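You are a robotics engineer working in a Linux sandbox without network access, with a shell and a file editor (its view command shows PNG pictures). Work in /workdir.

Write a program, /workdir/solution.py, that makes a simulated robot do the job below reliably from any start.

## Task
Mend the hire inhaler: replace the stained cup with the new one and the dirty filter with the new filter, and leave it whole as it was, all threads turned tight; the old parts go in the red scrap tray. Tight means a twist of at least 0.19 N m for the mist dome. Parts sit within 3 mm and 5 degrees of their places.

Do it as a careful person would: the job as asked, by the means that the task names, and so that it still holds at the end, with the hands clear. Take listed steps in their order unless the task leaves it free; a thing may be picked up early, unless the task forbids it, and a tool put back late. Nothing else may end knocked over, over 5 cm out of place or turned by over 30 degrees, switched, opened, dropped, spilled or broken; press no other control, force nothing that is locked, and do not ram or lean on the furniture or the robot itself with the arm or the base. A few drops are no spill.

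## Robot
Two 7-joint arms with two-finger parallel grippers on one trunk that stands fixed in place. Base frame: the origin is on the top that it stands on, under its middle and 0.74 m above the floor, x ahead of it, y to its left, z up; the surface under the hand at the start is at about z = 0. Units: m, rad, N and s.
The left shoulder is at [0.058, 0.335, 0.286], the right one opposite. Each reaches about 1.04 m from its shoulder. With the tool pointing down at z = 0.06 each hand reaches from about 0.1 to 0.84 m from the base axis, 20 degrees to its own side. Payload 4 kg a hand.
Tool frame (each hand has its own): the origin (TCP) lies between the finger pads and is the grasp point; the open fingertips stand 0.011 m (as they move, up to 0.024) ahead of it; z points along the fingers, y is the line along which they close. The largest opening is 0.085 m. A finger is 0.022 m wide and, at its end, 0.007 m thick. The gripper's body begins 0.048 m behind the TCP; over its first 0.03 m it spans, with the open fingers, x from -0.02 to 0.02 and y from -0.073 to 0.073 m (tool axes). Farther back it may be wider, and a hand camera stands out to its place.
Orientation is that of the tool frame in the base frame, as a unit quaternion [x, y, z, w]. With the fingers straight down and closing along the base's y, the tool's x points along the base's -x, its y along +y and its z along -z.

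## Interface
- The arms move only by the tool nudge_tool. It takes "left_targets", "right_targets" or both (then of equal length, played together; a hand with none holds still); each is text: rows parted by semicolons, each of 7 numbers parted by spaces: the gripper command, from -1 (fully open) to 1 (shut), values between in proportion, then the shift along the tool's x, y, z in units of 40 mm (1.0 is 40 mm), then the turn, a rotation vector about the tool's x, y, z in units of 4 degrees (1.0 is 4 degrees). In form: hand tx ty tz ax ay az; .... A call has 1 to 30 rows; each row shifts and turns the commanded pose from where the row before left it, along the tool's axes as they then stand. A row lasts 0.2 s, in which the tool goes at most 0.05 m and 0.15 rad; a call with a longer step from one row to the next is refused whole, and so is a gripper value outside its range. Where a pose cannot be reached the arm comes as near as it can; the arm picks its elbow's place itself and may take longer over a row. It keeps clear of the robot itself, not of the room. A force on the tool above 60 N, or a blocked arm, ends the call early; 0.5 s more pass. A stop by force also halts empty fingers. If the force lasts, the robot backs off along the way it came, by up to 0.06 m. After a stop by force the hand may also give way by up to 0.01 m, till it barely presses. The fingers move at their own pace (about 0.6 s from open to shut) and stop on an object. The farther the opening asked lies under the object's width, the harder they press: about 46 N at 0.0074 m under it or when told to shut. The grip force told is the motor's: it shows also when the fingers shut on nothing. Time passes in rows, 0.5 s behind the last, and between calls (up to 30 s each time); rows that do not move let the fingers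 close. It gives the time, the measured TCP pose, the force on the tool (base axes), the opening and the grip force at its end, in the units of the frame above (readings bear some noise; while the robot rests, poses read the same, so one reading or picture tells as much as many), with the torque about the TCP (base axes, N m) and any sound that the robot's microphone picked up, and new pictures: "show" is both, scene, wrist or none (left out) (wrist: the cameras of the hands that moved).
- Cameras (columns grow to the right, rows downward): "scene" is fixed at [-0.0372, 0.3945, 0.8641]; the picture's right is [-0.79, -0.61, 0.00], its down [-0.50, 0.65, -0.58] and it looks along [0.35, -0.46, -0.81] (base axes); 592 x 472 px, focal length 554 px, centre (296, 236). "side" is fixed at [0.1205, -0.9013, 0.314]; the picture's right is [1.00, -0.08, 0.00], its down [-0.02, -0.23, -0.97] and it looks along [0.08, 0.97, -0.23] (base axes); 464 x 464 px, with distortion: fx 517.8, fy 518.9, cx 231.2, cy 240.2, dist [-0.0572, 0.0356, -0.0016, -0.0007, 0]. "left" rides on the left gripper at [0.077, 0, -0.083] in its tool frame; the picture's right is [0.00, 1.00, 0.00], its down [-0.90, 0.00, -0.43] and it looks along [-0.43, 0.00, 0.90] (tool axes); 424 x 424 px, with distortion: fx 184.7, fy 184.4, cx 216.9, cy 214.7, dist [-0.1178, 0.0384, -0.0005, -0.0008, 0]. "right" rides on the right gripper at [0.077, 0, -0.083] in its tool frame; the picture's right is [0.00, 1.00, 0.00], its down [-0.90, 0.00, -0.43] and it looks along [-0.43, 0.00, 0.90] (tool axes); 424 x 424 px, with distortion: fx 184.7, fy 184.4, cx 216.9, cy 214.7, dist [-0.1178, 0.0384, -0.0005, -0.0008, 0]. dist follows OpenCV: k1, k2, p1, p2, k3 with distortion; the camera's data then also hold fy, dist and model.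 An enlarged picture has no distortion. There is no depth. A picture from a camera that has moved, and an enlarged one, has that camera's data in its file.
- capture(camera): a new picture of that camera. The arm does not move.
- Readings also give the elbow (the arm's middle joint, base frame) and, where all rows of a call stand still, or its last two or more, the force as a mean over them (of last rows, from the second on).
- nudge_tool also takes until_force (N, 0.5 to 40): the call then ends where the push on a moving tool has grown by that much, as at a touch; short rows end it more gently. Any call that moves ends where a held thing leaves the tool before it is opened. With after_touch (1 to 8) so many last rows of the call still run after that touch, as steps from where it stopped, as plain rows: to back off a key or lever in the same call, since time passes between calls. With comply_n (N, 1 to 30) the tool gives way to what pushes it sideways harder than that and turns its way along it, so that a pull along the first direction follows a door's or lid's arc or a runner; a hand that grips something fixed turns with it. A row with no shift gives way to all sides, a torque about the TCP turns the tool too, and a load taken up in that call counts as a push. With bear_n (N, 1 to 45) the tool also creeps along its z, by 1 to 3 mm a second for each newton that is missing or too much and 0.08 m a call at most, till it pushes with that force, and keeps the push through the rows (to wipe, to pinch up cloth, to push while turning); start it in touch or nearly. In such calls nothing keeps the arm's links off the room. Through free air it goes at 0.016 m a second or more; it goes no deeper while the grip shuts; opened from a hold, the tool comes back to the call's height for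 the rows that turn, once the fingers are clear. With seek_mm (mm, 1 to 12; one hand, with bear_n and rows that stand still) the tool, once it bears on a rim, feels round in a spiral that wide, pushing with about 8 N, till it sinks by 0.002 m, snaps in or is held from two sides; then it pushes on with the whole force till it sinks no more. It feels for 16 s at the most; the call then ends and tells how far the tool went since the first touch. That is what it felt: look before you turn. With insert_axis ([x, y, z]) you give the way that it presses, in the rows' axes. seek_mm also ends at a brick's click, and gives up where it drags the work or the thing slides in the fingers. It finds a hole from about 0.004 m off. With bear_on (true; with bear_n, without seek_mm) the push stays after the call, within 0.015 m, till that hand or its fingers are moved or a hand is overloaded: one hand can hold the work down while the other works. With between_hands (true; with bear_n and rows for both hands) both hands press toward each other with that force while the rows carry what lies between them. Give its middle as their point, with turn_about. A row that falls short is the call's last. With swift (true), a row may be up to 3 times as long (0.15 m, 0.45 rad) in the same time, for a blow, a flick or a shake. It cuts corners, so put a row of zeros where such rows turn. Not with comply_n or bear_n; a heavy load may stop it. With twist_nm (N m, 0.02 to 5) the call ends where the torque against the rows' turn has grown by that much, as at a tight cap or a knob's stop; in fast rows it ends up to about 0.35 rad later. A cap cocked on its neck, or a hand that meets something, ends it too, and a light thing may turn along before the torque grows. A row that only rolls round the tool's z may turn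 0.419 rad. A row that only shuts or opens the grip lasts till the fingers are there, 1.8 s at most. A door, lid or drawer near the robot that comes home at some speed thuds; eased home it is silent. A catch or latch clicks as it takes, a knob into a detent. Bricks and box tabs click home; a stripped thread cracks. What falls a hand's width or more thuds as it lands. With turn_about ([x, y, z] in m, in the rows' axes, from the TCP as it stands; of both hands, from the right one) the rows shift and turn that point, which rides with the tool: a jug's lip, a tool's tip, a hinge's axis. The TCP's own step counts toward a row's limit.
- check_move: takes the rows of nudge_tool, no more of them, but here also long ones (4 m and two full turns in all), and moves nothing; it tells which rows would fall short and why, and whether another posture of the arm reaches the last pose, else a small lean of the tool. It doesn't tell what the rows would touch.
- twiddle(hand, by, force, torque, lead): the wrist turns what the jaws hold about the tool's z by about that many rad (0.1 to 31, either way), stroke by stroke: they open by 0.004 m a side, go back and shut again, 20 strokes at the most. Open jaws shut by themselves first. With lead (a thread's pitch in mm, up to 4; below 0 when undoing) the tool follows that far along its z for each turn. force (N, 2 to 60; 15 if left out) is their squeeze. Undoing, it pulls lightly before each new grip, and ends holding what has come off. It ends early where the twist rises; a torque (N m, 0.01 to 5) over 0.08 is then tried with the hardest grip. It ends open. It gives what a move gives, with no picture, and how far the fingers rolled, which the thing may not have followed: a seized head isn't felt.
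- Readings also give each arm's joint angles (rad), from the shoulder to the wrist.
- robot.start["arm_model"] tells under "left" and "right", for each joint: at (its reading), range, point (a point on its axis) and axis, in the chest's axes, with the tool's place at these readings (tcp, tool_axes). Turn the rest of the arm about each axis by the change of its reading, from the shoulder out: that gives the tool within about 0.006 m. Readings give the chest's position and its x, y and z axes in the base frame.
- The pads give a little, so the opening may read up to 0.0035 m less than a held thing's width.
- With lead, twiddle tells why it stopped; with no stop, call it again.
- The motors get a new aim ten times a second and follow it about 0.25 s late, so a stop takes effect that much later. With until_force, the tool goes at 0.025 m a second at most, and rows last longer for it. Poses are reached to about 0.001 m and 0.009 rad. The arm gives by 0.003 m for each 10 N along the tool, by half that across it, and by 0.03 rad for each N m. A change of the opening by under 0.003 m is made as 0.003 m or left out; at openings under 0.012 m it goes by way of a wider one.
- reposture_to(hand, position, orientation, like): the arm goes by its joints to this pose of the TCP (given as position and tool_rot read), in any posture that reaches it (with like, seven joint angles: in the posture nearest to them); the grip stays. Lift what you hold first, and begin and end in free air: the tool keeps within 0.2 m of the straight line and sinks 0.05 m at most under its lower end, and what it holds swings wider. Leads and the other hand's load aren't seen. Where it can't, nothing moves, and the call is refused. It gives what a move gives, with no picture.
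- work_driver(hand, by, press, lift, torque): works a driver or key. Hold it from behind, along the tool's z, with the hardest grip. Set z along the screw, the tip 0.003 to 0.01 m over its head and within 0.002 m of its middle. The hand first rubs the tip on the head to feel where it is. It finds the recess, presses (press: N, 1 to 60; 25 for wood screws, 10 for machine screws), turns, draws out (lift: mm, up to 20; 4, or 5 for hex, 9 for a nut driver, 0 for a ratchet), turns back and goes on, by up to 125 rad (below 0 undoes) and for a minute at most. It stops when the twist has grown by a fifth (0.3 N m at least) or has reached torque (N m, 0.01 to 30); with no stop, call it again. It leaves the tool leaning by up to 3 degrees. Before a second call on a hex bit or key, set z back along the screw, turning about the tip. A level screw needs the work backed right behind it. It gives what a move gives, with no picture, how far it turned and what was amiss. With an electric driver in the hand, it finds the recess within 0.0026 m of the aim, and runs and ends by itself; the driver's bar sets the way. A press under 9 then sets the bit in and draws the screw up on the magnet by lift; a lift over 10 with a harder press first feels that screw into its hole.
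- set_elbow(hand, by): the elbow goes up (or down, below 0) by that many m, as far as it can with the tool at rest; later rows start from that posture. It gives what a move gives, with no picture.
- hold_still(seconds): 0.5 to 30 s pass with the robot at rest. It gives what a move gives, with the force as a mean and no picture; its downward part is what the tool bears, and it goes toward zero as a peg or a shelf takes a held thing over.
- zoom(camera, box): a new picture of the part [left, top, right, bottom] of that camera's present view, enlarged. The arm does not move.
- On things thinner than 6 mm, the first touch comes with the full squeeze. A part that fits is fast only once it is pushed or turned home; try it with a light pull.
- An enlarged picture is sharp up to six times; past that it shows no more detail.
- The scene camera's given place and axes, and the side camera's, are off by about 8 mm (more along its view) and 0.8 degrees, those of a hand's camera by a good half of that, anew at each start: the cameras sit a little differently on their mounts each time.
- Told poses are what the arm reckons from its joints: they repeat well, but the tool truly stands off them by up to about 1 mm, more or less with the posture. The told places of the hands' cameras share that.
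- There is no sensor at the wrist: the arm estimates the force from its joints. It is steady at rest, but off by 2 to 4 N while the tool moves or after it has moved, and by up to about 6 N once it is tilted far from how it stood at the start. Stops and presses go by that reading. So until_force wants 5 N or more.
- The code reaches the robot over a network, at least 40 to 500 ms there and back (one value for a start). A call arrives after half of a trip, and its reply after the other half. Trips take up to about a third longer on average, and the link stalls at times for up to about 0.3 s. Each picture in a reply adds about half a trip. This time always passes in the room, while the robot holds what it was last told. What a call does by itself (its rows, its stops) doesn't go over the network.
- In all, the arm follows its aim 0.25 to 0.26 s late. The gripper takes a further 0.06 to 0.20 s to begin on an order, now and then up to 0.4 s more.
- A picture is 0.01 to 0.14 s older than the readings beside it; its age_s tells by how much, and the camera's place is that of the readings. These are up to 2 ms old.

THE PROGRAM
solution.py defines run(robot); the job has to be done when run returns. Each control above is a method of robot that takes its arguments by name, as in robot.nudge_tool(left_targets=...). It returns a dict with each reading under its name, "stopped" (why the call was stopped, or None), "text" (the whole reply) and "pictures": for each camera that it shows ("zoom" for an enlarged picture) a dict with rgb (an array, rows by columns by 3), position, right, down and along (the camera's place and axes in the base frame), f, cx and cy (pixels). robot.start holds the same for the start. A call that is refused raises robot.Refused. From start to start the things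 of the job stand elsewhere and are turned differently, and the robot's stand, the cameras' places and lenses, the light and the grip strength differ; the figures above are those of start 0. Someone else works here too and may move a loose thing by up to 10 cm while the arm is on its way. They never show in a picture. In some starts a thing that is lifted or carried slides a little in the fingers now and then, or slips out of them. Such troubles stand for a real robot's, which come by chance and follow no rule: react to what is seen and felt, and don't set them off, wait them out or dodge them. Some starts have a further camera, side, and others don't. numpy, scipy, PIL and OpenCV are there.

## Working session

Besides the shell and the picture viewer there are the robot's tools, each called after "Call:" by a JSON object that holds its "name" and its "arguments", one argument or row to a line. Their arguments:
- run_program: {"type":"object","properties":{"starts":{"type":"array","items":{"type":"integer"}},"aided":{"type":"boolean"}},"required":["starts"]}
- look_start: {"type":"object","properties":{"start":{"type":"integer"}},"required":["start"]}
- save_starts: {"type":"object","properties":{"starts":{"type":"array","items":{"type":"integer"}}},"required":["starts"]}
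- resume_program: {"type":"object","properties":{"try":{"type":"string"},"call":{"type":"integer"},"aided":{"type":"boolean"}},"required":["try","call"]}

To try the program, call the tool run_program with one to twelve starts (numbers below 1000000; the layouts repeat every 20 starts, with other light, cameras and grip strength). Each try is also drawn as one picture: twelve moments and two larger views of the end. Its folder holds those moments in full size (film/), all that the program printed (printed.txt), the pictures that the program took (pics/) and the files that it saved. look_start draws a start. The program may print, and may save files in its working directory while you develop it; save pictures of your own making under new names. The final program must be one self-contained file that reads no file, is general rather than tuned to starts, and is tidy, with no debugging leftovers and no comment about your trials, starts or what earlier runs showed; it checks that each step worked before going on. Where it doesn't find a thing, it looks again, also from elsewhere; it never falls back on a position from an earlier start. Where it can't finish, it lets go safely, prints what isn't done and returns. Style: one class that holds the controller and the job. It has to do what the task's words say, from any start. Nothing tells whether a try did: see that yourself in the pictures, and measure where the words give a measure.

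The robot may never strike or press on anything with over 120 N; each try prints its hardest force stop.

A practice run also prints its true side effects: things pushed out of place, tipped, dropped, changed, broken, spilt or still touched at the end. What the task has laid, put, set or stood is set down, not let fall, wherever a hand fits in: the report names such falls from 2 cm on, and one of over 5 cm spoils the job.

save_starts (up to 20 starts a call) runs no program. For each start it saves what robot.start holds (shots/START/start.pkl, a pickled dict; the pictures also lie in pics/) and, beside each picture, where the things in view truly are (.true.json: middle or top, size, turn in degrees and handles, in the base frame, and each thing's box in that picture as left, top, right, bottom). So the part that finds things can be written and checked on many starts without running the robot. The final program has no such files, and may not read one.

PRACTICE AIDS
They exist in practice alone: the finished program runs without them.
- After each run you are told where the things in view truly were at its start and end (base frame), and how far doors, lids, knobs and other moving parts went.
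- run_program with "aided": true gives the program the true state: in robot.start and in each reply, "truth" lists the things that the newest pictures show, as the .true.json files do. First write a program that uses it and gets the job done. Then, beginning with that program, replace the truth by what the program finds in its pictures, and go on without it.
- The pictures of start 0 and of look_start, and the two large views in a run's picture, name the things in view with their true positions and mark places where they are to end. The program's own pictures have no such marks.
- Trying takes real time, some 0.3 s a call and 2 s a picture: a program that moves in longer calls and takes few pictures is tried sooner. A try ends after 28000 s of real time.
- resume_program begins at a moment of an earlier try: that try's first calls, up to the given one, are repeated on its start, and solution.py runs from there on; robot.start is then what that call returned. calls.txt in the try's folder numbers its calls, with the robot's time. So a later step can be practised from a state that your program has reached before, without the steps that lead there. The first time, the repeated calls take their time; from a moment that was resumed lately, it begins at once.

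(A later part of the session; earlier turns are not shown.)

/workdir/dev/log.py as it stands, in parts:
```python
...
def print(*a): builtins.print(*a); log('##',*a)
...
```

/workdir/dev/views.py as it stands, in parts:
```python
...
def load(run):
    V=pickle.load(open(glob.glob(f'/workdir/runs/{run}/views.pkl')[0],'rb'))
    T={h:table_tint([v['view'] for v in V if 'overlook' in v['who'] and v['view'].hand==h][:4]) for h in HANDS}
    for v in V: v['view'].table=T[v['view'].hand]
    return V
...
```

Call:
{"name": "run_program", "arguments": {
  "starts": [100,101,102,103,104,105,106,107,108,109,110,111],
  "aided": true
}}

```text
start 100: the program ran to its end; ended at 1363 s after 785 calls; force stops 0; side effects: none; picture: runs/024_start100/film.png
truly, at the start (base frame, m): new cup middle [0.133, 0.054, 0.019], turned 51.0 degrees; new filter middle [0.28, 0.274, 0.014], turned -17.0 degrees; mist dome middle [0.312, 0.062, 0.09], turned -80.0 degrees; mouthpiece middle [0.312, 0.062, 0.126], turned -80.0 degrees; filter cap middle [0.331, -0.041, 0.071], turned -80.0 degrees; stained cup middle [0.312, 0.062, 0.071], turned -80.0 degrees; red scrap tray top [0.246, -0.308, 0.004], turned -49.0 degrees; leaflet middle [0.513, 0.137, 0.133], turned -88.0 degrees; hire inhaler middle [0.315, 0.017, 0.037], turned -80.0 degrees; sea salt spray box middle [0.524, 0.475, 0.075], turned -84.0 degrees; scrap tray middle [0.246, -0.308, 0.014], turned -49.0 degrees
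truly, at the end (base frame, m): new cup middle [0.084, 0.139, 0.018], turned 0.0 degrees; new filter middle [0.28, 0.274, 0.014], turned -17.0 degrees; mist dome middle [0.179, -0.08, 0.028], turned -7.0 degrees; mouthpiece middle [0.179, -0.08, 0.064], turned -7.0 degrees; filter cap middle [0.341, -0.181, 0.016], turned -12.0 degrees; stained cup middle [0.231, -0.295, 0.023], turned -33.0 degrees; dirty filter middle [0.331, -0.041, 0.066], turned -80.0 degrees; red scrap tray top [0.246, -0.308, 0.004], turned -49.0 degrees; sea salt spray box middle [0.503, 0.558, 0.075], turned -77.0 degrees; sea salt spray box middle [0.524, 0.475, 0.075], turned -84.0 degrees; wash bottle middle [0.66, -0.38, 0.105], turned -105.0 degrees; leaflet middle [0.349, 0.857, 0.133], turned -170.0 degrees; scrap tray middle [0.246, -0.308, 0.014], turned -49.0 degrees; box of nitrile gloves middle [0.707, -0.701, 0.033], turned -76.0 degrees
DROPS ['new cup', 'filter cap', 'dirty filter', 'new filter']
Trouble: the filter cap slipped out of the fingers.
Trouble: the new cup slipped out of the fingers.
Trouble: the new cup can't be stood upright.
Trouble: the new cup can't be stood upright.
Trouble: the new cup can't be stood upright.
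Trouble: the new cup can't be stood upright.
Trouble: the new cup can't be stood upright.
Not done: fitting the new cup; screwing the mist dome on; putting the dirty filter in the tray; fitting the new filter; pressing the filter cap on; a last look at the dirty filter; a last look at the stained cup.
REAL 1359 CPU 97

start 101: the program ran to its end; ended at 1034 s after 581 calls; force stops 0; side effects: none; picture: runs/024_start101/film.png
truly, at the start (base frame, m): new cup middle [0.159, 0.318, 0.019], turned 54.0 degrees; new filter middle [0.35, 0.206, 0.014], turned -47.0 degrees; mist dome middle [0.331, 0.111, 0.09], turned -90.0 degrees; mouthpiece middle [0.331, 0.111, 0.126], turned -90.0 degrees; filter cap middle [0.331, 0.006, 0.071], turned -90.0 degrees; stained cup middle [0.331, 0.111, 0.071], turned -90.0 degrees; red scrap tray top [0.225, -0.201, 0.004], turned -58.0 degrees; sea salt spray box middle [0.611, 0.482, 0.075], turned -94.0 degrees; sea salt spray box middle [0.604, 0.567, 0.075], turned -87.0 degrees; leaflet middle [0.561, 0.208, 0.133], turned -92.0 degrees; hire inhaler middle [0.326, 0.066, 0.037], turned -90.0 degrees; scrap tray middle [0.225, -0.201, 0.014], turned -58.0 degrees
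truly, at the end (base frame, m): new cup middle [0.33, 0.112, 0.071], turned 113.0 degrees; new filter middle [0.326, 0.208, 0.009], turned -96.0 degrees; mist dome middle [0.331, 0.111, 0.09], turned -176.0 degrees; mouthpiece middle [0.331, 0.111, 0.126], turned -176.0 degrees; filter cap middle [0.273, -0.085, 0.017], turned -85.0 degrees; stained cup middle [0.208, -0.177, 0.022], turned 180.0 degrees; dirty filter middle [0.236, -0.217, 0.018], turned -108.0 degrees; red scrap tray top [0.224, -0.201, 0.004], turned -58.0 degrees; sea salt spray box middle [0.604, 0.567, 0.075], turned -87.0 degrees; sea salt spray box middle [0.611, 0.482, 0.075], turned -94.0 degrees; wash bottle middle [0.597, -0.384, 0.105], turned -115.0 degrees; box of nitrile gloves middle [0.588, -0.708, 0.033], turned -86.0 degrees; leaflet middle [0.503, 0.888, 0.133], turned -180.0 degrees; leaflet middle [0.561, 0.208, 0.133], turned -92.0 degrees
DROPS ['filter cap', 'new filter', 'stained cup', 'dirty filter']
Trouble: the stained cup slipped out of the fingers.
Trouble: the filter cap slipped out of the fingers.
Trouble: the new cup is not where it was.
The mist dome took a twist of 0.99 N m.
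Trouble: the dirty filter slipped out of the fingers.
Trouble: the left hand finds no clear way.
Trouble: the new filter slipped out of the fingers.
Trouble: neither hand can get at the new filter.
Trouble: neither hand can get at the new filter.
Trouble: neither hand can get at the new filter.
Trouble: neither hand can get at the new filter.
Trouble: neither hand can get at the new filter.
Not done: fitting the new filter; pressing the filter cap on; a last look at the dirty filter; a last look at the stained cup.
REAL 1119 CPU 129

start 102: the program ran to its end; ended at 911 s after 425 calls; force stops 0; side effects: table inhaler wash bottle was pushed out of place; picture: runs/024_start102/film.png
truly, at the start (base frame, m): new cup middle [0.281, 0.27, 0.019], turned 178.0 degrees; new filter middle [0.257, 0.325, 0.014], turned 113.0 degrees; mist dome middle [0.281, 0.108, 0.09], turned -78.0 degrees; mouthpiece middle [0.281, 0.108, 0.126], turned -78.0 degrees; filter cap middle [0.302, 0.005, 0.071], turned -78.0 degrees; stained cup middle [0.281, 0.108, 0.071], turned -78.0 degrees; red scrap tray top [0.196, -0.203, 0.004], turned -46.0 degrees; leaflet middle [0.507, 0.169, 0.133], turned -78.0 degrees; sea salt spray box middle [0.482, 0.527, 0.075], turned -82.0 degrees; hire inhaler middle [0.285, 0.063, 0.037], turned -78.0 degrees; sea salt spray box middle [0.46, 0.609, 0.075], turned -75.0 degrees; scrap tray middle [0.196, -0.203, 0.014], turned -46.0 degrees
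truly, at the end (base frame, m): new cup middle [0.281, 0.27, 0.019], turned 178.0 degrees; new filter middle [0.257, 0.325, 0.014], turned 113.0 degrees; mist dome middle [0.299, 0.012, 0.08], turned 49.0 degrees; mouthpiece middle [0.299, 0.012, 0.116], turned 49.0 degrees; filter cap middle [0.302, 0.005, 0.071], turned -78.0 degrees; stained cup middle [0.281, 0.108, 0.071], turned -78.0 degrees; red scrap tray top [0.196, -0.203, 0.004], turned -46.0 degrees; sea salt spray box middle [0.482, 0.527, 0.075], turned -82.0 degrees; sea salt spray box middle [0.46, 0.609, 0.075], turned -75.0 degrees; wash bottle middle [0.61, -0.326, 0.105], turned -47.0 degrees; box of nitrile gloves middle [0.695, -0.644, 0.033], turned -74.0 degrees
DROPS ['mist dome', 'new cup', 'dirty filter', 'new filter']
Trouble: the mist dome slipped out of the fingers.
Trouble: the mist dome is not where it was.
Trouble: the mist dome is not where it was.
Trouble: the mist dome is not where it was.
Trouble: the mist dome is not where it was.
Trouble: the mist dome is not where it was.
Not done: taking the mist dome off; putting the stained cup in the tray; taking the filter cap off; fitting the new cup; screwing the mist dome on; putting the dirty filter in the tray; fitting the new filter; pressing the filter cap on; a last look at the dirty filter; a last look at the stained cup.
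REAL 1018 CPU 193

start 103: the program ran to its end; ended at 562 s after 321 calls; force stops 0; side effects: none; picture: runs/024_start103/film.png
truly, at the start (base frame, m): new cup middle [0.304, -0.007, 0.019], turned 163.0 degrees; new filter middle [0.079, 0.227, 0.014], turned 98.0 degrees; mist dome middle [0.207, 0.076, 0.09], turned -91.0 degrees; mouthpiece middle [0.207, 0.076, 0.126], turned -91.0 degrees; filter cap middle [0.206, -0.029, 0.071], turned -91.0 degrees; stained cup middle [0.207, 0.076, 0.071], turned -91.0 degrees; red scrap tray top [0.209, -0.269, 0.004], turned -108.0 degrees; leaflet middle [0.445, 0.069, 0.133], turned -92.0 degrees; sea salt spray box middle [0.495, 0.441, 0.075], turned -95.0 degrees; sea salt spray box middle [0.49, 0.526, 0.075], turned -88.0 degrees; wash bottle middle [0.463, -0.424, 0.105], turned -116.0 degrees; hire inhaler middle [0.202, 0.031, 0.037], turned -91.0 degrees; scrap tray middle [0.209, -0.269, 0.014], turned -108.0 degrees
truly, at the end (base frame, m): new cup middle [0.208, 0.076, 0.071], turned 53.0 degrees; new filter middle [0.079, 0.227, 0.014], turned 98.0 degrees; mist dome middle [0.097, 0.044, 0.029], turned -12.0 degrees; mouthpiece middle [0.076, 0.072, 0.019], turned -12.0 degrees; filter cap middle [0.241, 0.219, 0.016], turned 102.0 degrees; stained cup middle [0.222, -0.25, 0.023], turned -101.0 degrees; dirty filter middle [0.206, -0.029, 0.066], turned -91.0 degrees; red scrap tray top [0.209, -0.269, 0.004], turned -108.0 degrees; sea salt spray box middle [0.49, 0.526, 0.075], turned -88.0 degrees; sea salt spray box middle [0.495, 0.441, 0.075], turned -95.0 degrees; wash bottle middle [0.463, -0.424, 0.105], turned -116.0 degrees; box of nitrile gloves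 middle [0.448, -0.748, 0.033], turned -87.0 degrees; leaflet middle [0.396, 0.849, 0.133], turned 179.0 degrees
DROPS ['new filter', 'mist dome', 'stained cup', 'dirty filter']
Trouble: the mist dome slipped out of the fingers.
Trouble: the stained cup slipped out of the fingers.
Trouble: neither hand can get at the mist dome.
Trouble: neither hand can get at the mist dome.
Trouble: neither hand can get at the mist dome.
Trouble: neither hand can get at the mist dome.
Trouble: neither hand can get at the mist dome.
Trouble: neither hand can get at the mist dome.
Not done: screwing the mist dome on; putting the dirty filter in the tray; fitting the new filter; pressing the filter cap on; a last look at the dirty filter; a last look at the stained cup.
REAL 688 CPU 85

start 104: the program ran to its end; ended at 1151 s after 618 calls; force stops 0; side effects: hi cup old was dropped, not set down; picture: runs/024_start104/film.png
truly, at the start (base frame, m): new cup middle [0.409, 0.071, 0.019], turned -156.0 degrees; new filter middle [0.156, 0.012, 0.014], turned 79.0 degrees; mist dome middle [0.304, 0.099, 0.09], turned -81.0 degrees; mouthpiece middle [0.304, 0.099, 0.126], turned -81.0 degrees; filter cap middle [0.32, -0.004, 0.071], turned -81.0 degrees; stained cup middle [0.304, 0.099, 0.071], turned -81.0 degrees; red scrap tray top [0.333, -0.277, 0.004], turned -114.0 degrees; leaflet middle [0.533, 0.15, 0.133], turned -81.0 degrees; hire inhaler middle [0.306, 0.054, 0.037], turned -81.0 degrees; scrap tray middle [0.333, -0.277, 0.014], turned -114.0 degrees; sea salt spray box middle [0.525, 0.508, 0.075], turned -85.0 degrees
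truly, at the end (base frame, m): new cup middle [0.305, 0.099, 0.071], turned -26.0 degrees; new filter middle [0.156, 0.012, 0.014], turned 79.0 degrees; mist dome middle [0.231, 0.319, 0.028], turned 2.0 degrees; mouthpiece middle [0.231, 0.319, 0.064], turned 2.0 degrees; filter cap middle [0.267, -0.108, 0.017], turned 48.0 degrees; stained cup middle [0.337, -0.323, 0.023], turned -103.0 degrees; dirty filter middle [0.32, -0.004, 0.066], turned -81.0 degrees; red scrap tray top [0.333, -0.277, 0.004], turned -114.0 degrees; sea salt spray box middle [0.506, 0.591, 0.075], turned -78.0 degrees; sea salt spray box middle [0.525, 0.508, 0.075], turned -85.0 degrees; wash bottle middle [0.641, -0.35, 0.105], turned -106.0 degrees; box of nitrile gloves middle [0.682, -0.672, 0.033], turned -77.0 degrees; scrap tray middle [0.333, -0.277, 0.014], turned -114.0 degrees; leaflet middle [0.358, 0.893, 0.133], turned -171.0 degrees
DROPS ['mist dome', 'filter cap', 'stained cup', 'dirty filter']
Trouble: the mist dome slipped out of the fingers.
Trouble: the stained cup slipped out of the fingers.
Trouble: the filter cap slipped out of the fingers.
Trouble: there is no room to set the mist dome down.
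Trouble: there is no room to set the mist dome down.
Trouble: there is no room to set the mist dome down.
Trouble: the mist dome slipped out of the fingers.
Trouble: the mist dome is not where it was.
Trouble: the mist dome is not where it was.
Trouble: the mist dome is not where it was.
Trouble: the mist dome is not where it was.
Not done: screwing the mist dome on; putting the dirty filter in the tray; fitting the new filter; pressing the filter cap on; a last look at the dirty filter; a last look at the stained cup.
REAL 1300 CPU 214

start 105: the program ran to its end; ended at 1520 s after 1074 calls; force stops 0; side effects: none; picture: runs/024_start105/film.png
truly, at the start (base frame, m): new cup middle [0.257, 0.345, 0.019], turned -111.0 degrees; new filter middle [0.125, 0.191, 0.014], turned 92.0 degrees; mist dome middle [0.334, 0.132, 0.09], turned -85.0 degrees; mouthpiece middle [0.334, 0.132, 0.126], turned -85.0 degrees; filter cap middle [0.344, 0.027, 0.071], turned -85.0 degrees; stained cup middle [0.334, 0.132, 0.071], turned -85.0 degrees; red scrap tray top [0.198, -0.209, 0.004], turned -99.0 degrees; leaflet middle [0.538, 0.223, 0.133], turned -85.0 degrees; hire inhaler middle [0.333, 0.086, 0.037], turned -85.0 degrees; sea salt spray box middle [0.58, 0.526, 0.075], turned -89.0 degrees; sea salt spray box middle [0.567, 0.61, 0.075], turned -82.0 degrees
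truly, at the end (base frame, m): new cup middle [0.335, 0.132, 0.071], turned -121.0 degrees; new filter middle [0.344, 0.027, 0.066], turned 151.0 degrees; mist dome middle [0.334, 0.132, 0.09], turned -76.0 degrees; mouthpiece middle [0.334, 0.132, 0.126], turned -76.0 degrees; filter cap middle [0.481, -0.281, 0.017], turned 100.0 degrees; stained cup middle [0.203, -0.186, 0.022], turned 30.0 degrees; dirty filter middle [0.198, -0.231, 0.018], turned -124.0 degrees; red scrap tray top [0.198, -0.21, 0.004], turned -99.0 degrees; sea salt spray box middle [0.567, 0.61, 0.075], turned -82.0 degrees; sea salt spray box middle [0.58, 0.526, 0.075], turned -89.0 degrees; wash bottle middle [0.643, -0.338, 0.105], turned -110.0 degrees; box of nitrile gloves middle [0.662, -0.662, 0.033], turned -81.0 degrees; leaflet middle [0.538, 0.223, 0.133], turned -85.0 degrees; pouring frame middle [0.428, -0.844, 0.005], turned -87.0 degrees
DROPS ['new filter', 'stained cup', 'filter cap', 'mist dome']
Trouble: the mist dome slipped out of the fingers.
Trouble: the stained cup slipped out of the fingers.
Trouble: the filter cap slipped out of the fingers.
The mist dome took a twist of 0.64 N m.
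Trouble: the new filter slipped out of the fingers.
Trouble: the filter cap can't be stood upright.
Trouble: the filter cap can't be stood upright.
Trouble: the filter cap can't be stood upright.
Trouble: the filter cap can't be stood upright.
Trouble: the filter cap can't be stood upright.
Trouble: the filter cap can't be stood upright.
Not done: pressing the filter cap on; a last look at the dirty filter; a last look at the stained cup.
REAL 1607 CPU 176

start 106: the program ran to its end; ended at 807 s after 476 calls; force stops 0; side effects: none; picture: runs/024_start106/film.png
truly, at the start (base frame, m): new cup middle [0.236, 0.03, 0.019], turned -2.0 degrees; new filter middle [0.44, 0.249, 0.014], turned -70.0 degrees; mist dome middle [0.38, -0.033, 0.09], turned -92.0 degrees; mouthpiece middle [0.38, -0.033, 0.126], turned -92.0 degrees; filter cap middle [0.377, -0.138, 0.071], turned -92.0 degrees; stained cup middle [0.38, -0.033, 0.071], turned -92.0 degrees; red scrap tray top [0.253, -0.3, 0.004], turned -89.0 degrees; hire inhaler middle [0.373, -0.078, 0.037], turned -92.0 degrees; leaflet middle [0.583, -0.069, 0.133], turned -99.0 degrees; scrap tray middle [0.253, -0.3, 0.014], turned -89.0 degrees
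truly, at the end (base frame, m): new cup middle [0.264, 0.425, 0.018], turned 91.0 degrees; new filter middle [0.44, 0.249, 0.014], turned -70.0 degrees; mist dome middle [0.379, 0.12, 0.028], turned 19.0 degrees; mouthpiece middle [0.379, 0.12, 0.064], turned 19.0 degrees; filter cap middle [0.276, -0.124, 0.017], turned -95.0 degrees; stained cup middle [0.248, -0.265, 0.022], turned -140.0 degrees; dirty filter middle [0.377, -0.138, 0.066], turned -92.0 degrees; red scrap tray top [0.253, -0.301, 0.004], turned -89.0 degrees; wash bottle middle [0.629, -0.537, 0.105], turned -117.0 degrees; leaflet middle [0.578, 0.738, 0.133], turned 178.0 degrees; box of nitrile gloves middle [0.145, 0.639, 0.033], turned 172.0 degrees; scrap tray middle [0.253, -0.301, 0.014], turned -89.0 degrees
DROPS ['new cup', 'stained cup', 'new filter', 'filter cap']
Trouble: the stained cup slipped out of the fingers.
Trouble: the filter cap slipped out of the fingers.
Trouble: the new cup slipped out of the fingers.
Trouble: there is no room to set the new cup down.
Trouble: the left hand finds no clear way.
Trouble: there is no room to set the new cup down.
Trouble: the new cup slipped out of the fingers.
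Trouble: neither hand can get at the new cup.
Trouble: neither hand can get at the new cup.
Trouble: neither hand can get at the new cup.
Not done: fitting the new cup; screwing the mist dome on; putting the dirty filter in the tray; fitting the new filter; pressing the filter cap on; a last look at the dirty filter; a last look at the stained cup.
REAL 929 CPU 112

start 107: the program ran to its end; ended at 383 s after 195 calls; force stops 0; side effects: none; picture: runs/024_start107/film.png
truly, at the start (base frame, m): new cup middle [0.322, 0.211, 0.019], turned 177.0 degrees; new filter middle [0.219, 0.026, 0.014], turned -50.0 degrees; mist dome middle [0.314, 0.074, 0.09], turned -75.0 degrees; mouthpiece middle [0.314, 0.074, 0.126], turned -75.0 degrees; filter cap middle [0.341, -0.028, 0.071], turned -75.0 degrees; stained cup middle [0.314, 0.074, 0.071], turned -75.0 degrees; red scrap tray top [0.37, -0.248, 0.004], turned -98.0 degrees; leaflet middle [0.55, 0.07, 0.133], turned -71.0 degrees; hire inhaler middle [0.32, 0.029, 0.037], turned -75.0 degrees; sea salt spray box middle [0.49, 0.503, 0.075], turned -79.0 degrees; scrap tray middle [0.37, -0.248, 0.014], turned -98.0 degrees; sea salt spray box middle [0.463, 0.584, 0.075], turned -72.0 degrees
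truly, at the end (base frame, m): new cup middle [0.322, 0.211, 0.019], turned 177.0 degrees; new filter middle [0.219, 0.026, 0.014], turned -50.0 degrees; mist dome middle [0.179, -0.059, 0.028], turned -4.0 degrees; mouthpiece middle [0.179, -0.059, 0.064], turned -4.0 degrees; filter cap middle [0.341, -0.028, 0.071], turned -75.0 degrees; stained cup middle [0.311, 0.077, 0.083], turned -78.0 degrees; red scrap tray top [0.37, -0.248, 0.004], turned -98.0 degrees; sea salt spray box middle [0.463, 0.584, 0.075], turned -72.0 degrees; sea salt spray box middle [0.49, 0.503, 0.075], turned -79.0 degrees; wash bottle middle [0.697, -0.338, 0.105], turned -100.0 degrees; leaflet middle [0.283, 0.869, 0.133], turned -165.0 degrees
DROPS ['dirty filter', 'new filter', 'filter cap', 'stained cup']
Trouble: the stained cup slipped out of the fingers.
Trouble: neither hand can get at the stained cup.
Trouble: neither hand can get at the stained cup.
Trouble: neither hand can get at the stained cup.
Trouble: neither hand can get at the stained cup.
Trouble: neither hand can get at the stained cup.
Not done: putting the stained cup in the tray; taking the filter cap off; fitting the new cup; screwing the mist dome on; putting the dirty filter in the tray; fitting the new filter; pressing the filter cap on; a last look at the dirty filter; a last look at the stained cup.
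REAL 433 CPU 52

start 108: the program ran to its end; ended at 1272 s after 914 calls; force stops 0; side effects: none; picture: runs/024_start108/film.png
truly, at the start (base frame, m): new cup middle [0.263, 0.368, 0.019], turned -115.0 degrees; new filter middle [0.16, 0.307, 0.014], turned -168.0 degrees; mist dome middle [0.341, 0.117, 0.09], turned -91.0 degrees; mouthpiece middle [0.341, 0.117, 0.126], turned -91.0 degrees; filter cap middle [0.339, 0.012, 0.071], turned -91.0 degrees; stained cup middle [0.341, 0.117, 0.071], turned -91.0 degrees; red scrap tray top [0.358, -0.24, 0.004], turned -104.0 degrees; leaflet middle [0.549, 0.167, 0.133], turned -93.0 degrees; hire inhaler middle [0.336, 0.072, 0.037], turned -91.0 degrees; scrap tray middle [0.358, -0.24, 0.014], turned -104.0 degrees; sea salt spray box middle [0.63, 0.481, 0.075], turned -95.0 degrees; wash bottle middle [0.596, -0.384, 0.105], turned -116.0 degrees
truly, at the end (base frame, m): new cup middle [0.342, 0.117, 0.071], turned 70.0 degrees; new filter middle [0.361, 0.359, 0.009], turned 100.0 degrees; mist dome middle [0.342, 0.117, 0.09], turned -178.0 degrees; mouthpiece middle [0.342, 0.117, 0.126], turned -178.0 degrees; filter cap middle [0.282, -0.051, 0.016], turned -1.0 degrees; stained cup middle [0.354, -0.266, 0.023], turned -111.0 degrees; dirty filter middle [0.367, -0.217, 0.013], turned -51.0 degrees; red scrap tray top [0.358, -0.24, 0.004], turned -104.0 degrees; sea salt spray box middle [0.626, 0.566, 0.075], turned -88.0 degrees; sea salt spray box middle [0.63, 0.481, 0.075], turned -95.0 degrees; wash bottle middle [0.596, -0.384, 0.105], turned -116.0 degrees; box of nitrile gloves middle [0.579, -0.708, 0.033], turned -87.0 degrees; leaflet middle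 [0.533, 0.889, 0.133], turned 179.0 degrees
DROPS ['new filter', 'new cup', 'dirty filter', 'filter cap']
Trouble: the filter cap slipped out of the fingers.
Trouble: the new cup slipped out of the fingers.
The mist dome took a twist of 0.90 N m.
Trouble: the dirty filter slipped out of the fingers.
Trouble: the new filter slipped out of the fingers.
Trouble: there is no room to set the new filter down.
Trouble: there is no room to set the new filter down.
Trouble: there is no room to set the new filter down.
Trouble: the new filter slipped out of the fingers.
Trouble: the new filter can't be stood upright.
Trouble: the new filter can't be stood upright.
Trouble: the new filter can't be stood upright.
Not done: fitting the new filter; pressing the filter cap on; a last look at the dirty filter; a last look at the stained cup.
REAL 1419 CPU 142

start 109: the program ran to its end; ended at 949 s after 651 calls; force stops 0; side effects: none; picture: runs/024_start109/film.png
truly, at the start (base frame, m): new cup middle [0.367, 0.221, 0.019], turned -113.0 degrees; new filter middle [0.453, 0.24, 0.014], turned -42.0 degrees; mist dome middle [0.39, 0.111, 0.09], turned -91.0 degrees; mouthpiece middle [0.39, 0.111, 0.126], turned -91.0 degrees; filter cap middle [0.389, 0.006, 0.071], turned -91.0 degrees; stained cup middle [0.39, 0.111, 0.071], turned -91.0 degrees; red scrap tray top [0.395, -0.18, 0.004], turned -77.0 degrees; hire inhaler middle [0.385, 0.066, 0.037], turned -91.0 degrees; scrap tray middle [0.395, -0.18, 0.014], turned -77.0 degrees; leaflet middle [0.624, 0.124, 0.133], turned -91.0 degrees
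truly, at the end (base frame, m): new cup middle [0.46, -0.359, 0.018], turned -90.0 degrees; new filter middle [0.453, 0.24, 0.014], turned -42.0 degrees; mist dome middle [0.216, 0.129, 0.028], turned 16.0 degrees; mouthpiece middle [0.216, 0.129, 0.064], turned 16.0 degrees; filter cap middle [0.101, -0.018, 0.016], turned 69.0 degrees; stained cup middle [0.386, -0.156, 0.023], turned -70.0 degrees; dirty filter middle [0.389, 0.006, 0.066], turned -91.0 degrees; red scrap tray top [0.395, -0.18, 0.004], turned -77.0 degrees; sea salt spray box middle [0.67, 0.563, 0.075], turned -88.0 degrees; sea salt spray box middle [0.675, 0.478, 0.075], turned -95.0 degrees; wash bottle middle [0.65, -0.387, 0.105], turned -116.0 degrees; box of nitrile gloves middle [0.636, -0.711, 0.033], turned -87.0 degrees
DROPS ['new cup', 'mist dome', 'filter cap', 'new filter']
Trouble: the mist dome slipped out of the fingers.
Trouble: the filter cap slipped out of the fingers.
Trouble: the new cup slipped out of the fingers.
Trouble: the right hand finds no clear way.
Trouble: the right hand finds no clear way.
Trouble: the right hand finds no clear way.
Trouble: the new cup slipped out of the fingers.
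Trouble: the new cup can't be stood upright.
Trouble: the new cup can't be stood upright.
Trouble: the new cup can't be stood upright.
Not done: fitting the new cup; screwing the mist dome on; putting the dirty filter in the tray; fitting the new filter; pressing the filter cap on; a last look at the dirty filter; a last look at the stained cup.
REAL 1096 CPU 155

start 110: the program ran to its end; ended at 837 s after 400 calls; force stops 0; side effects: none; picture: runs/024_start110/film.png
truly, at the start (base frame, m): new cup middle [0.063, 0.126, 0.019], turned -2.0 degrees; new filter middle [0.078, -0.037, 0.014], turned -16.0 degrees; mist dome middle [0.221, 0.015, 0.09], turned -45.0 degrees; mouthpiece middle [0.221, 0.015, 0.126], turned -45.0 degrees; filter cap middle [0.295, -0.059, 0.071], turned -45.0 degrees; stained cup middle [0.221, 0.015, 0.071], turned -45.0 degrees; red scrap tray top [0.335, -0.337, 0.004], turned -10.0 degrees; leaflet middle [0.36, 0.153, 0.133], turned -39.0 degrees; scrap tray middle [0.335, -0.337, 0.014], turned -10.0 degrees; hire inhaler middle [0.249, -0.02, 0.037], turned -45.0 degrees; wash bottle middle [0.758, -0.15, 0.105], turned -70.0 degrees
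truly, at the end (base frame, m): new cup middle [0.222, 0.015, 0.071], turned -91.0 degrees; new filter middle [0.064, -0.032, 0.014], turned -15.0 degrees; mist dome middle [0.107, -0.021, 0.029], turned -106.0 degrees; mouthpiece middle [0.092, 0.01, 0.019], turned -106.0 degrees; filter cap middle [0.38, -0.16, 0.016], turned -5.0 degrees; stained cup middle [0.363, -0.339, 0.023], turned -75.0 degrees; dirty filter middle [0.295, -0.059, 0.066], turned -45.0 degrees; red scrap tray top [0.335, -0.337, 0.004], turned -10.0 degrees; sea salt spray box middle [0.16, 0.476, 0.075], turned -49.0 degrees; scrap tray middle [0.335, -0.337, 0.014], turned -10.0 degrees; sea salt spray box middle [0.096, 0.532, 0.075], turned -42.0 degrees
DROPS ['new cup', 'mist dome', 'dirty filter', 'new filter']
Trouble: the mist dome slipped out of the fingers.
Trouble: the new cup slipped out of the fingers.
Trouble: there is no room to set the new cup down.
Trouble: there is no room to set the new cup down.
Trouble: there is no room to set the new cup down.
Trouble: the new cup slipped out of the fingers.
Trouble: neither hand can get at the mist dome.
Trouble: neither hand can get at the mist dome.
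Trouble: neither hand can get at the mist dome.
Trouble: neither hand can get at the mist dome.
Trouble: neither hand can get at the mist dome.
Trouble: neither hand can get at the mist dome.
Not done: screwing the mist dome on; putting the dirty filter in the tray; fitting the new filter; pressing the filter cap on; a last look at the dirty filter; a last look at the stained cup.
REAL 949 CPU 96

start 111: the program ran to its end; ended at 1121 s after 534 calls; force stops 0; side effects: table inhaler wash bottle tipped; table inhaler wash bottle was pushed out of place; table inhaler nasal was pushed out of place; picture: runs/024_start111/film.png
truly, at the start (base frame, m): new cup middle [0.429, -0.056, 0.019], turned -120.0 degrees; new filter middle [0.278, 0.151, 0.014], turned -54.0 degrees; mist dome middle [0.379, 0.134, 0.09], turned -86.0 degrees; mouthpiece middle [0.379, 0.134, 0.126], turned -86.0 degrees; filter cap middle [0.386, 0.029, 0.071], turned -86.0 degrees; stained cup middle [0.379, 0.134, 0.071], turned -86.0 degrees; red scrap tray top [0.442, -0.236, 0.004], turned -87.0 degrees; leaflet middle [0.615, 0.147, 0.133], turned -86.0 degrees; hire inhaler middle [0.377, 0.089, 0.037], turned -86.0 degrees; scrap tray middle [0.442, -0.236, 0.014], turned -87.0 degrees; sea salt spray box middle [0.635, 0.521, 0.075], turned -90.0 degrees; wash bottle middle [0.675, -0.344, 0.105], turned -111.0 degrees; sea salt spray box middle [0.624, 0.606, 0.075], turned -83.0 degrees
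truly, at the end (base frame, m): new cup middle [0.379, 0.134, 0.071], turned -140.0 degrees; new filter middle [0.278, 0.151, 0.014], turned -54.0 degrees; mist dome middle [0.591, 0.527, 0.029], turned 70.0 degrees; mouthpiece middle [0.559, 0.541, 0.019], turned 70.0 degrees; filter cap middle [0.279, -0.1, 0.016], turned 54.0 degrees; stained cup middle [0.439, -0.264, 0.022], turned 100.0 degrees; dirty filter middle [0.386, 0.029, 0.066], turned -86.0 degrees; red scrap tray top [0.442, -0.236, 0.004], turned -87.0 degrees; sea salt spray box middle [0.624, 0.606, 0.075], turned -83.0 degrees; sea salt spray box middle [0.665, 0.531, 0.075], turned -56.0 degrees; box of nitrile gloves middle [0.686, -0.668, 0.033], turned -82.0 degrees; wash bottle middle [0.592, -0.257, 0.029], turned -136.0 degrees; pouring frame middle [0.447, -0.844, 0.005], turned -88.0 degrees
DROPS ['dirty filter', 'new filter', 'mist dome', 'stained cup']
Trouble: the mist dome slipped out of the fingers.
Trouble: the stained cup slipped out of the fingers.
Trouble: there is no room to set the mist dome down.
Trouble: there is no room to set the mist dome down.
Trouble: there is no room to set the mist dome down.
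Trouble: the mist dome slipped out of the fingers.
Trouble: the mist dome is not where it was.
Trouble: the mist dome is not where it was.
Trouble: the mist dome is not where it was.
Trouble: the mist dome is not where it was.
Not done: screwing the mist dome on; putting the dirty filter in the tray; fitting the new filter; pressing the filter cap on; a last look at the dirty filter; a last look at the stained cup.
REAL 1252 CPU 183
```

```bash
cd /workdir && for f in runs/024*/log.txt; do echo "== $f"; grep -E '^## (DROP |FOUND)' $f | sed -e 's/array//g' -e 's/  */ /g' -e 's/ ,/,/g' | uniq | head -12 | cut -c4-150; done
```

```text
== runs/024_start100/log.txt
DROP filter cap [ 0.3323 -0.046 0.1496]
FOUND filter cap (([ 0.33, -0.041, 0.07 ]), ([0., 0., 1.])) true ([0.331, -0.041, 0.072], 0)
DROP new cup [0.2599 0.0045 0.1599]
FOUND new cup (([0.004, 0.089, 0.018]), ([-0.65, -0.76, 0. ])) true ([0.006, 0.089, 0.018], 90)
== runs/024_start101/log.txt
DROP stained cup [ 0.2618 -0.0613 0.1705]
FOUND stained cup (([ 0.305, -0.114, 0.018]), ([ 0.6, -0.8, 0.02])) true ([0.306, -0.114, 0.018], 90)
DROP filter cap [ 0.2849 -0.0946 0.155 ]
FOUND filter cap (([ 0.272, -0.085, 0.017]), ([ 1., 0.07, -0.02])) true ([0.273, -0.085, 0.017], 90)
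FOUND new cup (([0.158, 0.257, 0.019]), ([0., 0., 1.])) true ([0.159, 0.256, 0.019], 0)
DROP dirty filter [0.3301 0.0062 0.1432]
FOUND dirty filter None true ([0.33, 0.006, 0.066], 0)
FOUND dirty filter (([0.331, 0.006, 0.066]), ([0., 0., 1.])) true ([0.33, 0.006, 0.066], 0)
DROP new filter [0.3485 0.2058 0.1082]
FOUND new filter (([0.327, 0.208, 0.009]), ([-1., 0.09, 0.03])) true ([0.326, 0.208, 0.009], 90)
== runs/024_start102/log.txt
DROP mist dome [ 0.3062 -0.0137 0.1655]
FOUND mist dome (([0.289, 0.102, 0.088]), ([ 0.24, -0.38, 0.89])) true ([0.299, 0.012, 0.08], 0)
FOUND mist dome (([0.289, 0.101, 0.087]), ([ 0.25, -0.36, 0.9 ])) true ([0.299, 0.012, 0.08], 0)
FOUND mist dome (([0.289, 0.101, 0.087]), ([ 0.24, -0.36, 0.9 ])) true ([0.299, 0.012, 0.08], 0)
FOUND mist dome (([0.289, 0.102, 0.088]), ([ 0.25, -0.37, 0.89])) true ([0.299, 0.012, 0.08], 0)
FOUND mist dome (([0.283, 0.1, 0.088]), ([ 0.36, -0.35, 0.87])) true ([0.299, 0.012, 0.08], 0)
== runs/024_start103/log.txt
DROP mist dome [ 0.0802 -0.081 0.1446]
FOUND mist dome (([0.098, 0.043, 0.031]), ([-0.57, 0.78, -0.27])) true ([0.097, 0.044, 0.029], 106)
DROP stained cup [0.2087 0.0669 0.1548]
FOUND stained cup (([0.208, 0.076, 0.071]), ([0., 0., 1.])) true ([0.207, 0.076, 0.071], 0)
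== runs/024_start104/log.txt
DROP mist dome [0.2928 0.0849 0.1647]
FOUND mist dome (([ 0.155, -0.045, 0.031]), ([ 0.66, 0.7, -0.28])) true ([0.156, -0.045, 0.03], 107)
DROP stained cup [ 0.3106 -0.2211 0.1711]
FOUND stained cup (([ 0.337, -0.323, 0.023]), ([0., 0., 1.])) true ([0.337, -0.323, 0.023], 0)
DROP filter cap [ 0.3062 -0.1501 0.1515]
FOUND filter cap (([ 0.267, -0.108, 0.017]), ([-0.74, 0.67, 0.02])) true ([0.267, -0.108, 0.017], 90)
FOUND mist dome None true ([0.201, -0.191, 0.059], 81)
FOUND mist dome (([0.31, 0.11, 0.082]), ([0.19, 0.31, 0.93])) true ([0.231, 0.319, 0.028], 0)
FOUND mist dome (([0.292, 0.101, 0.087]), ([-0.39, 0.04, 0.92])) true ([0.231, 0.319, 0.028], 0)
FOUND mist dome (([0.309, 0.11, 0.087]), ([0.2, 0.33, 0.92])) true ([0.231, 0.319, 0.028], 0)
FOUND mist dome (([0.292, 0.101, 0.087]), ([-0.39, 0.04, 0.92])) true ([0.231, 0.319, 0.028], 0)
== runs/024_start105/log.txt
DROP mist dome [0.2278 0.0666 0.172 ]
FOUND mist dome (([0.234, 0.07, 0.028]), ([0., 0., 1.])) true ([0.235, 0.069, 0.028], 0)
DROP stained cup [0.3023 0.0182 0.1635]
FOUND stained cup (([ 0.298, -0.105, 0.018]), ([ 0.92, -0.4, -0.01])) true ([0.298, -0.106, 0.018], 90)
DROP filter cap [ 0.2841 -0.0651 0.1552]
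FOUND filter cap (([ 0.515, -0.291, 0.017]), ([0.89, 0.45, 0.02])) true ([0.516, -0.292, 0.017], 90)
DROP new filter [0.2072 0.1446 0.1502]
FOUND new filter (([0.181, 0.17, 0.009]), ([ 0.71, -0.7, 0.01])) true ([0.182, 0.17, 0.009], 90)
== runs/024_start106/log.txt
DROP stained cup [ 0.2941 -0.1645 0.1689]
FOUND stained cup (([ 0.26, -0.153, 0.018]), ([-1., 0.03, 0.01])) true ([0.26, -0.153, 0.018], 90)
DROP filter cap [ 0.2951 -0.122 0.1582]
FOUND filter cap (([ 0.276, -0.124, 0.017]), ([ 1., -0.08, -0.02])) true ([0.276, -0.124, 0.017], 90)
DROP new cup [0.3036 0.0251 0.1209]
FOUND new cup (([0.224, 0.011, 0.018]), ([-0.97, -0.22, -0.02])) true ([0.224, 0.011, 0.018], 90)
FOUND new cup None true ([0.161, -0.16, 0.038], 0)
FOUND new cup (([0.264, 0.425, 0.018]), ([ 1., 0.02, -0.01])) true ([0.264, 0.425, 0.018], 90)
== runs/024_start107/log.txt
DROP stained cup [0.3274 0.0397 0.1566]
FOUND stained cup (([0.311, 0.078, 0.084]), ([-0.32, 0.48, 0.82])) true ([0.311, 0.077, 0.083], 35)
== runs/024_start108/log.txt
DROP filter cap [0.3291 0.0079 0.1613]
FOUND filter cap (([ 0.282, -0.051, 0.016]), ([-0., -0., -1.])) true ([0.282, -0.051, 0.016], 180)
DROP new cup [0.267 0.3697 0.1475]
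FOUND new cup (([0.205, 0.293, 0.019]), ([-0., -0., -1.])) true ([0.205, 0.294, 0.019], 180)
DROP dirty filter [ 0.3479 -0.0369 0.1577]
FOUND dirty filter (([ 0.352, -0.056, 0.009]), ([-0.27, 0.96, 0.05])) true ([0.352, -0.056, 0.009], 90)
DROP new filter [0.2224 0.1634 0.1515]
FOUND new filter (([0.22, 0.209, 0.009]), ([0.33, 0.95, 0.03])) true ([0.22, 0.209, 0.009], 90)
FOUND new filter None true ([0.199, 0.04, 0.061], 2)
FOUND new filter (([0.434, 0.431, 0.009]), ([0.91, 0.41, 0.03])) true ([0.434, 0.431, 0.009], 90)
== runs/024_start109/log.txt
DROP mist dome [0.218 0.1287 0.1668]
FOUND mist dome (([0.217, 0.129, 0.028]), ([0., 0., 1.])) true ([0.216, 0.129, 0.028], 0)
DROP filter cap [ 0.1752 -0.0772 0.124 ]
FOUND filter cap (([ 0.101, -0.018, 0.016]), ([-0., -0., -1.])) true ([0.101, -0.018, 0.016], 180)
DROP new cup [0.367 0.221 0.0865]
FOUND new cup (([0.301, 0.216, 0.018]), ([-1., -0.07, -0.01])) true ([0.3, 0.216, 0.018], 90)
FOUND new cup None true ([0.24, 0.273, 0.035], 1)
FOUND new cup (([ 0.461, -0.463, 0.019]), ([-0., -0., -1.])) true ([0.461, -0.463, 0.019], 180)
== runs/024_start110/log.txt
DROP mist dome [ 0.1137 -0.0656 0.1147]
FOUND mist dome (([ 0.107, -0.022, 0.031]), ([-0.42, 0.87, -0.26])) true ([0.107, -0.021, 0.029], 106)
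DROP new cup [0.1026 0.0892 0.1532]
FOUND new cup (([0.016, 0.075, 0.019]), ([-0., -0., -1.])) true ([0.063, 0.126, 0.019], 0)
FOUND new cup None true ([0.528, -0.299, 0.037], 90)
FOUND new cup (([ 0.165, -0.385, 0.019]), ([0., 0., 1.])) true ([0.164, -0.386, 0.019], 0)
== runs/024_start111/log.txt
DROP mist dome [0.3642 0.1907 0.1678]
FOUND mist dome (([0.354, 0.389, 0.031]), ([ 0.04, 0.96, -0.28])) true ([0.354, 0.39, 0.03], 107)
DROP stained cup [0.3842 0.1233 0.1552]
FOUND stained cup (([0.378, 0.138, 0.085]), ([-0.21, 0.76, 0.61])) true ([0.378, 0.137, 0.084], 53)
FOUND mist dome None true ([0.431, 0.31, 0.063], 0)
FOUND mist dome (([0.368, 0.137, 0.087]), ([-0.38, 0.09, 0.92])) true ([0.591, 0.527, 0.029], 106)
FOUND mist dome (([0.389, 0.144, 0.086]), ([0.2, 0.3, 0.93])) true ([0.591, 0.527, 0.029], 106)
FOUND mist dome (([0.387, 0.143, 0.087]), ([0.24, 0.3, 0.92])) true ([0.591, 0.527, 0.029], 106)
```

```bash
cd /workdir/dev && cat > t_moved.py <<'E'
import sys,pickle,numpy as np
V=pickle.load(open(f'/workdir/runs/{sys.argv[1]}/views.pkl','rb')); last=None
for i,v in enumerate(V):
    n=sys.argv[2]
    if n in v['fresh']:
        t=v['truth'][n]
        if last is None or np.linalg.norm(np.subtract(t['centre'],last[1]))>0.003: print(last and last[0],'->',i,v['n'],v['who'],t['centre'],t['tilt'])
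        last=(i,v['n']),t['centre']
E
python3 t_moved.py 024_start102 'wash bottle'; python3 t_moved.py 024_start111 'wash bottle'
```

```text
None -> 0 9 survey/look_over/overlook [0.639, -0.325, 0.105] 0
(55, 221) -> 56 224 take_dome_off/find/find/walk_round [0.632, -0.338, 0.105] 0
(56, 224) -> 61 240 take_dome_off/find/find/look_over/overlook [0.61, -0.326, 0.105] 0
None -> 0 9 survey/look_over/overlook [0.675, -0.344, 0.105] 0
(83, 373) -> 84 376 put_dome_on/take_for_seat/find/find/walk_round [0.592, -0.257, 0.029] 90
```

```bash
cd /workdir && awk '$1>=206 && $1<=232' runs/024_start102/log.txt | grep -v picture | cut -c1-230; echo; awk '$1>=370 && $1<=384' runs/024_start111/log.txt | grep -v picture| cut -c1-230; python3 - <<'E'
import pickle
for r,i in (('102',56),('111',84)):
    V=pickle.load(open(f'/workdir/runs/024_start{r}/views.pkl','rb')); print(V[i]['points'])
E
```

```text
206 take_dome_off/find/find/look_over/overlook/travel t=410 l p=[0.5605 0.1126 0.3131] y=-12.1 l=-11.2 F=[0.3, -1.7, 0.7] T=[0.26, 0.04, 0.22] o=0.0847 gf=0.1 q=[0.2, 0.5, -0.4, 1.3, 0.2, 1.2, -0.4]  
209 take_dome_off/find/find/look_over/overlook/travel t=414 l p=[0.3134 0.099  0.313 ] y=-31.7 l=-11.9 F=[0.3, -1.0, -0.7] T=[0.08, -0.01, 0.13] o=0.0847 gf=0.2 q=[0.2, -0.0, -0.5, 1.9, 0.0, 1.1, -0.2]  
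212 take_dome_off/find/find/look_over/overlook/travel t=418 l p=[ 0.1419 -0.1029  0.3128] y=-67.8 l=-11.1 F=[0.2, 0.1, 0.3] T=[0.07, -0.04, 0.14] o=0.0847 gf=0.0 q=[0.8, 0.3, -0.8, 1.6, 0.3, 1.2, -0.5]  
215 take_dome_off/find/find/walk_round/handiest/withdraw/travel t=434 l p=[0.419  0.5493 0.3373] y=31.3 l=0.2 F=[0.8, -1.3, 1.0] T=[0.23, 0.18, 0.14] o=0.0847 gf=0.0 q=[-0.6, 0.3, -0.1, 1.4, 0.0, 1.4, -0.0]  
217 take_dome_off/find/find/walk_round/travel t=440 r p=[ 0.6088 -0.3503  0.1792] y=-150.0 l=20.1 F=[-0.8, 0.6, 0.8] T=[-0.15, 0.11, -0.03] o=0.0851 gf=0.0 q=[-0.0, 0.5, 0.2, 1.7, -0.5, 0.7, -2.1]  
220 take_dome_off/find/find/walk_round/travel t=448 r p=[ 0.56   -0.3379  0.2381] y=-1.0 l=20.3 F=[-0.1, 0.8, 0.4] T=[-0.23, 0.01, 0.18] o=0.0851 gf=0.0 q=[-0.1, 0.8, -0.2, 1.0, 0.1, 1.8, -0.1]  
223 take_dome_off/find/find/walk_round/travel t=456 r p=[ 0.613  -0.3217  0.1805] y=131.1 l=19.9 F=[0.4, 0.5, 0.8] T=[-0.06, 0.14, -0.01] o=0.0851 gf=0.0 q=[-0.2, 0.7, -0.6, 1.5, 0.8, 1.0, 1.6]  
226 take_dome_off/find/find/walk_round/travel t=472 r p=[0.2731 0.1178 0.1825] y=-51.2 l=20.1 F=[-0.7, 0.1, 0.4] T=[-0.07, 0.11, 0.27] o=0.0851 gf=0.1 q=[0.8, 0.5, -0.2, 1.7, -0.3, 0.9, -1.6]  
229 take_dome_off/find/find/walk_round/travel t=478 r p=[0.275  0.0974 0.1826] y=63.0 l=19.8 F=[0.6, 0.9, 0.9] T=[-0.08, 0.12, 0.2] o=0.0851 gf=0.0 q=[0.9, 0.8, -0.5, 1.2, 0.3, 1.6, -0.2]  
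232 take_dome_off/find/find/walk_round/travel t=484 r p=[0.2931 0.1079 0.1822] y=177.9 l=20.3 F=[-1.2, 0.3, -0.3] T=[0.04, -0.25, -0.07] o=0.0851 gf=0.0 q=[0.7, 0.7, -0.9, 1.7, 1.0, 1.2, 1.1]  

371 put_dome_on/take_for_seat/find/find/walk_round/travel t=743 r p=[ 0.5965 -0.2617  0.1937] y=-125.6 l=16.7 F=[0.5, 2.4, -0.8] T=[-0.23, 0.0, 0.07] o=0.0851 gf=0.1 q=[0.1, 0.5, 0.2, 1.6, -0.4, 0.9, -1.9]  
372 put_dome_on/take_for_seat/find/find/walk_round/travel t=745 r p=[ 0.6439 -0.365   0.1791] y=-151.3 l=20.0 F=[0.4, 2.2, -0.1] T=[-0.4, 0.04, -0.05] o=0.0851 gf=0.0 q=[-0.0, 0.6, 0.3, 1.6, -0.5, 0.8, -2.1]  
375 put_dome_on/take_for_seat/find/find/walk_round/travel t=752 r p=[ 0.5873 -0.3507  0.1783] y=-2.4 l=20.0 F=[1.7, 2.2, -1.6] T=[-0.28, -0.03, 0.1] o=0.0851 gf=0.0 q=[-0.1, 0.9, -0.2, 0.9, 0.2, 1.7, -0.1]  
378 put_dome_on/take_for_seat/find/find/walk_round/travel t=758 r p=[ 0.6496 -0.336   0.1798] y=129.5 l=20.0 F=[0.0, 1.9, -1.9] T=[-0.3, -0.06, 0.08] o=0.0851 gf=0.0 q=[-0.2, 0.7, -0.6, 1.4, 0.8, 1.1, 1.6]  
381 put_dome_on/take_for_seat/find/find/walk_round/travel t=776 r p=[0.3728 0.1442 0.1813] y=-59.1 l=20.0 F=[-1.1, -0.2, 0.2] T=[-0.11, -0.26, -0.19] o=0.0851 gf=0.0 q=[0.7, 0.7, -0.1, 1.4, -0.3, 1.0, -1.7]  
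384 put_dome_on/take_for_seat/find/find/walk_round/travel t=781 r p=[0.3727 0.1232 0.1823] y=55.6 l=19.8 F=[1.5, 2.3, -2.1] T=[-0.56, 0.13, 0.08] o=0.0851 gf=0.0 q=[0.8, 1.0, -0.4, 0.8, 0.3, 1.8, -0.1]  
[ 0.628 -0.338  0.042]
[ 0.664 -0.354  0.042]
```

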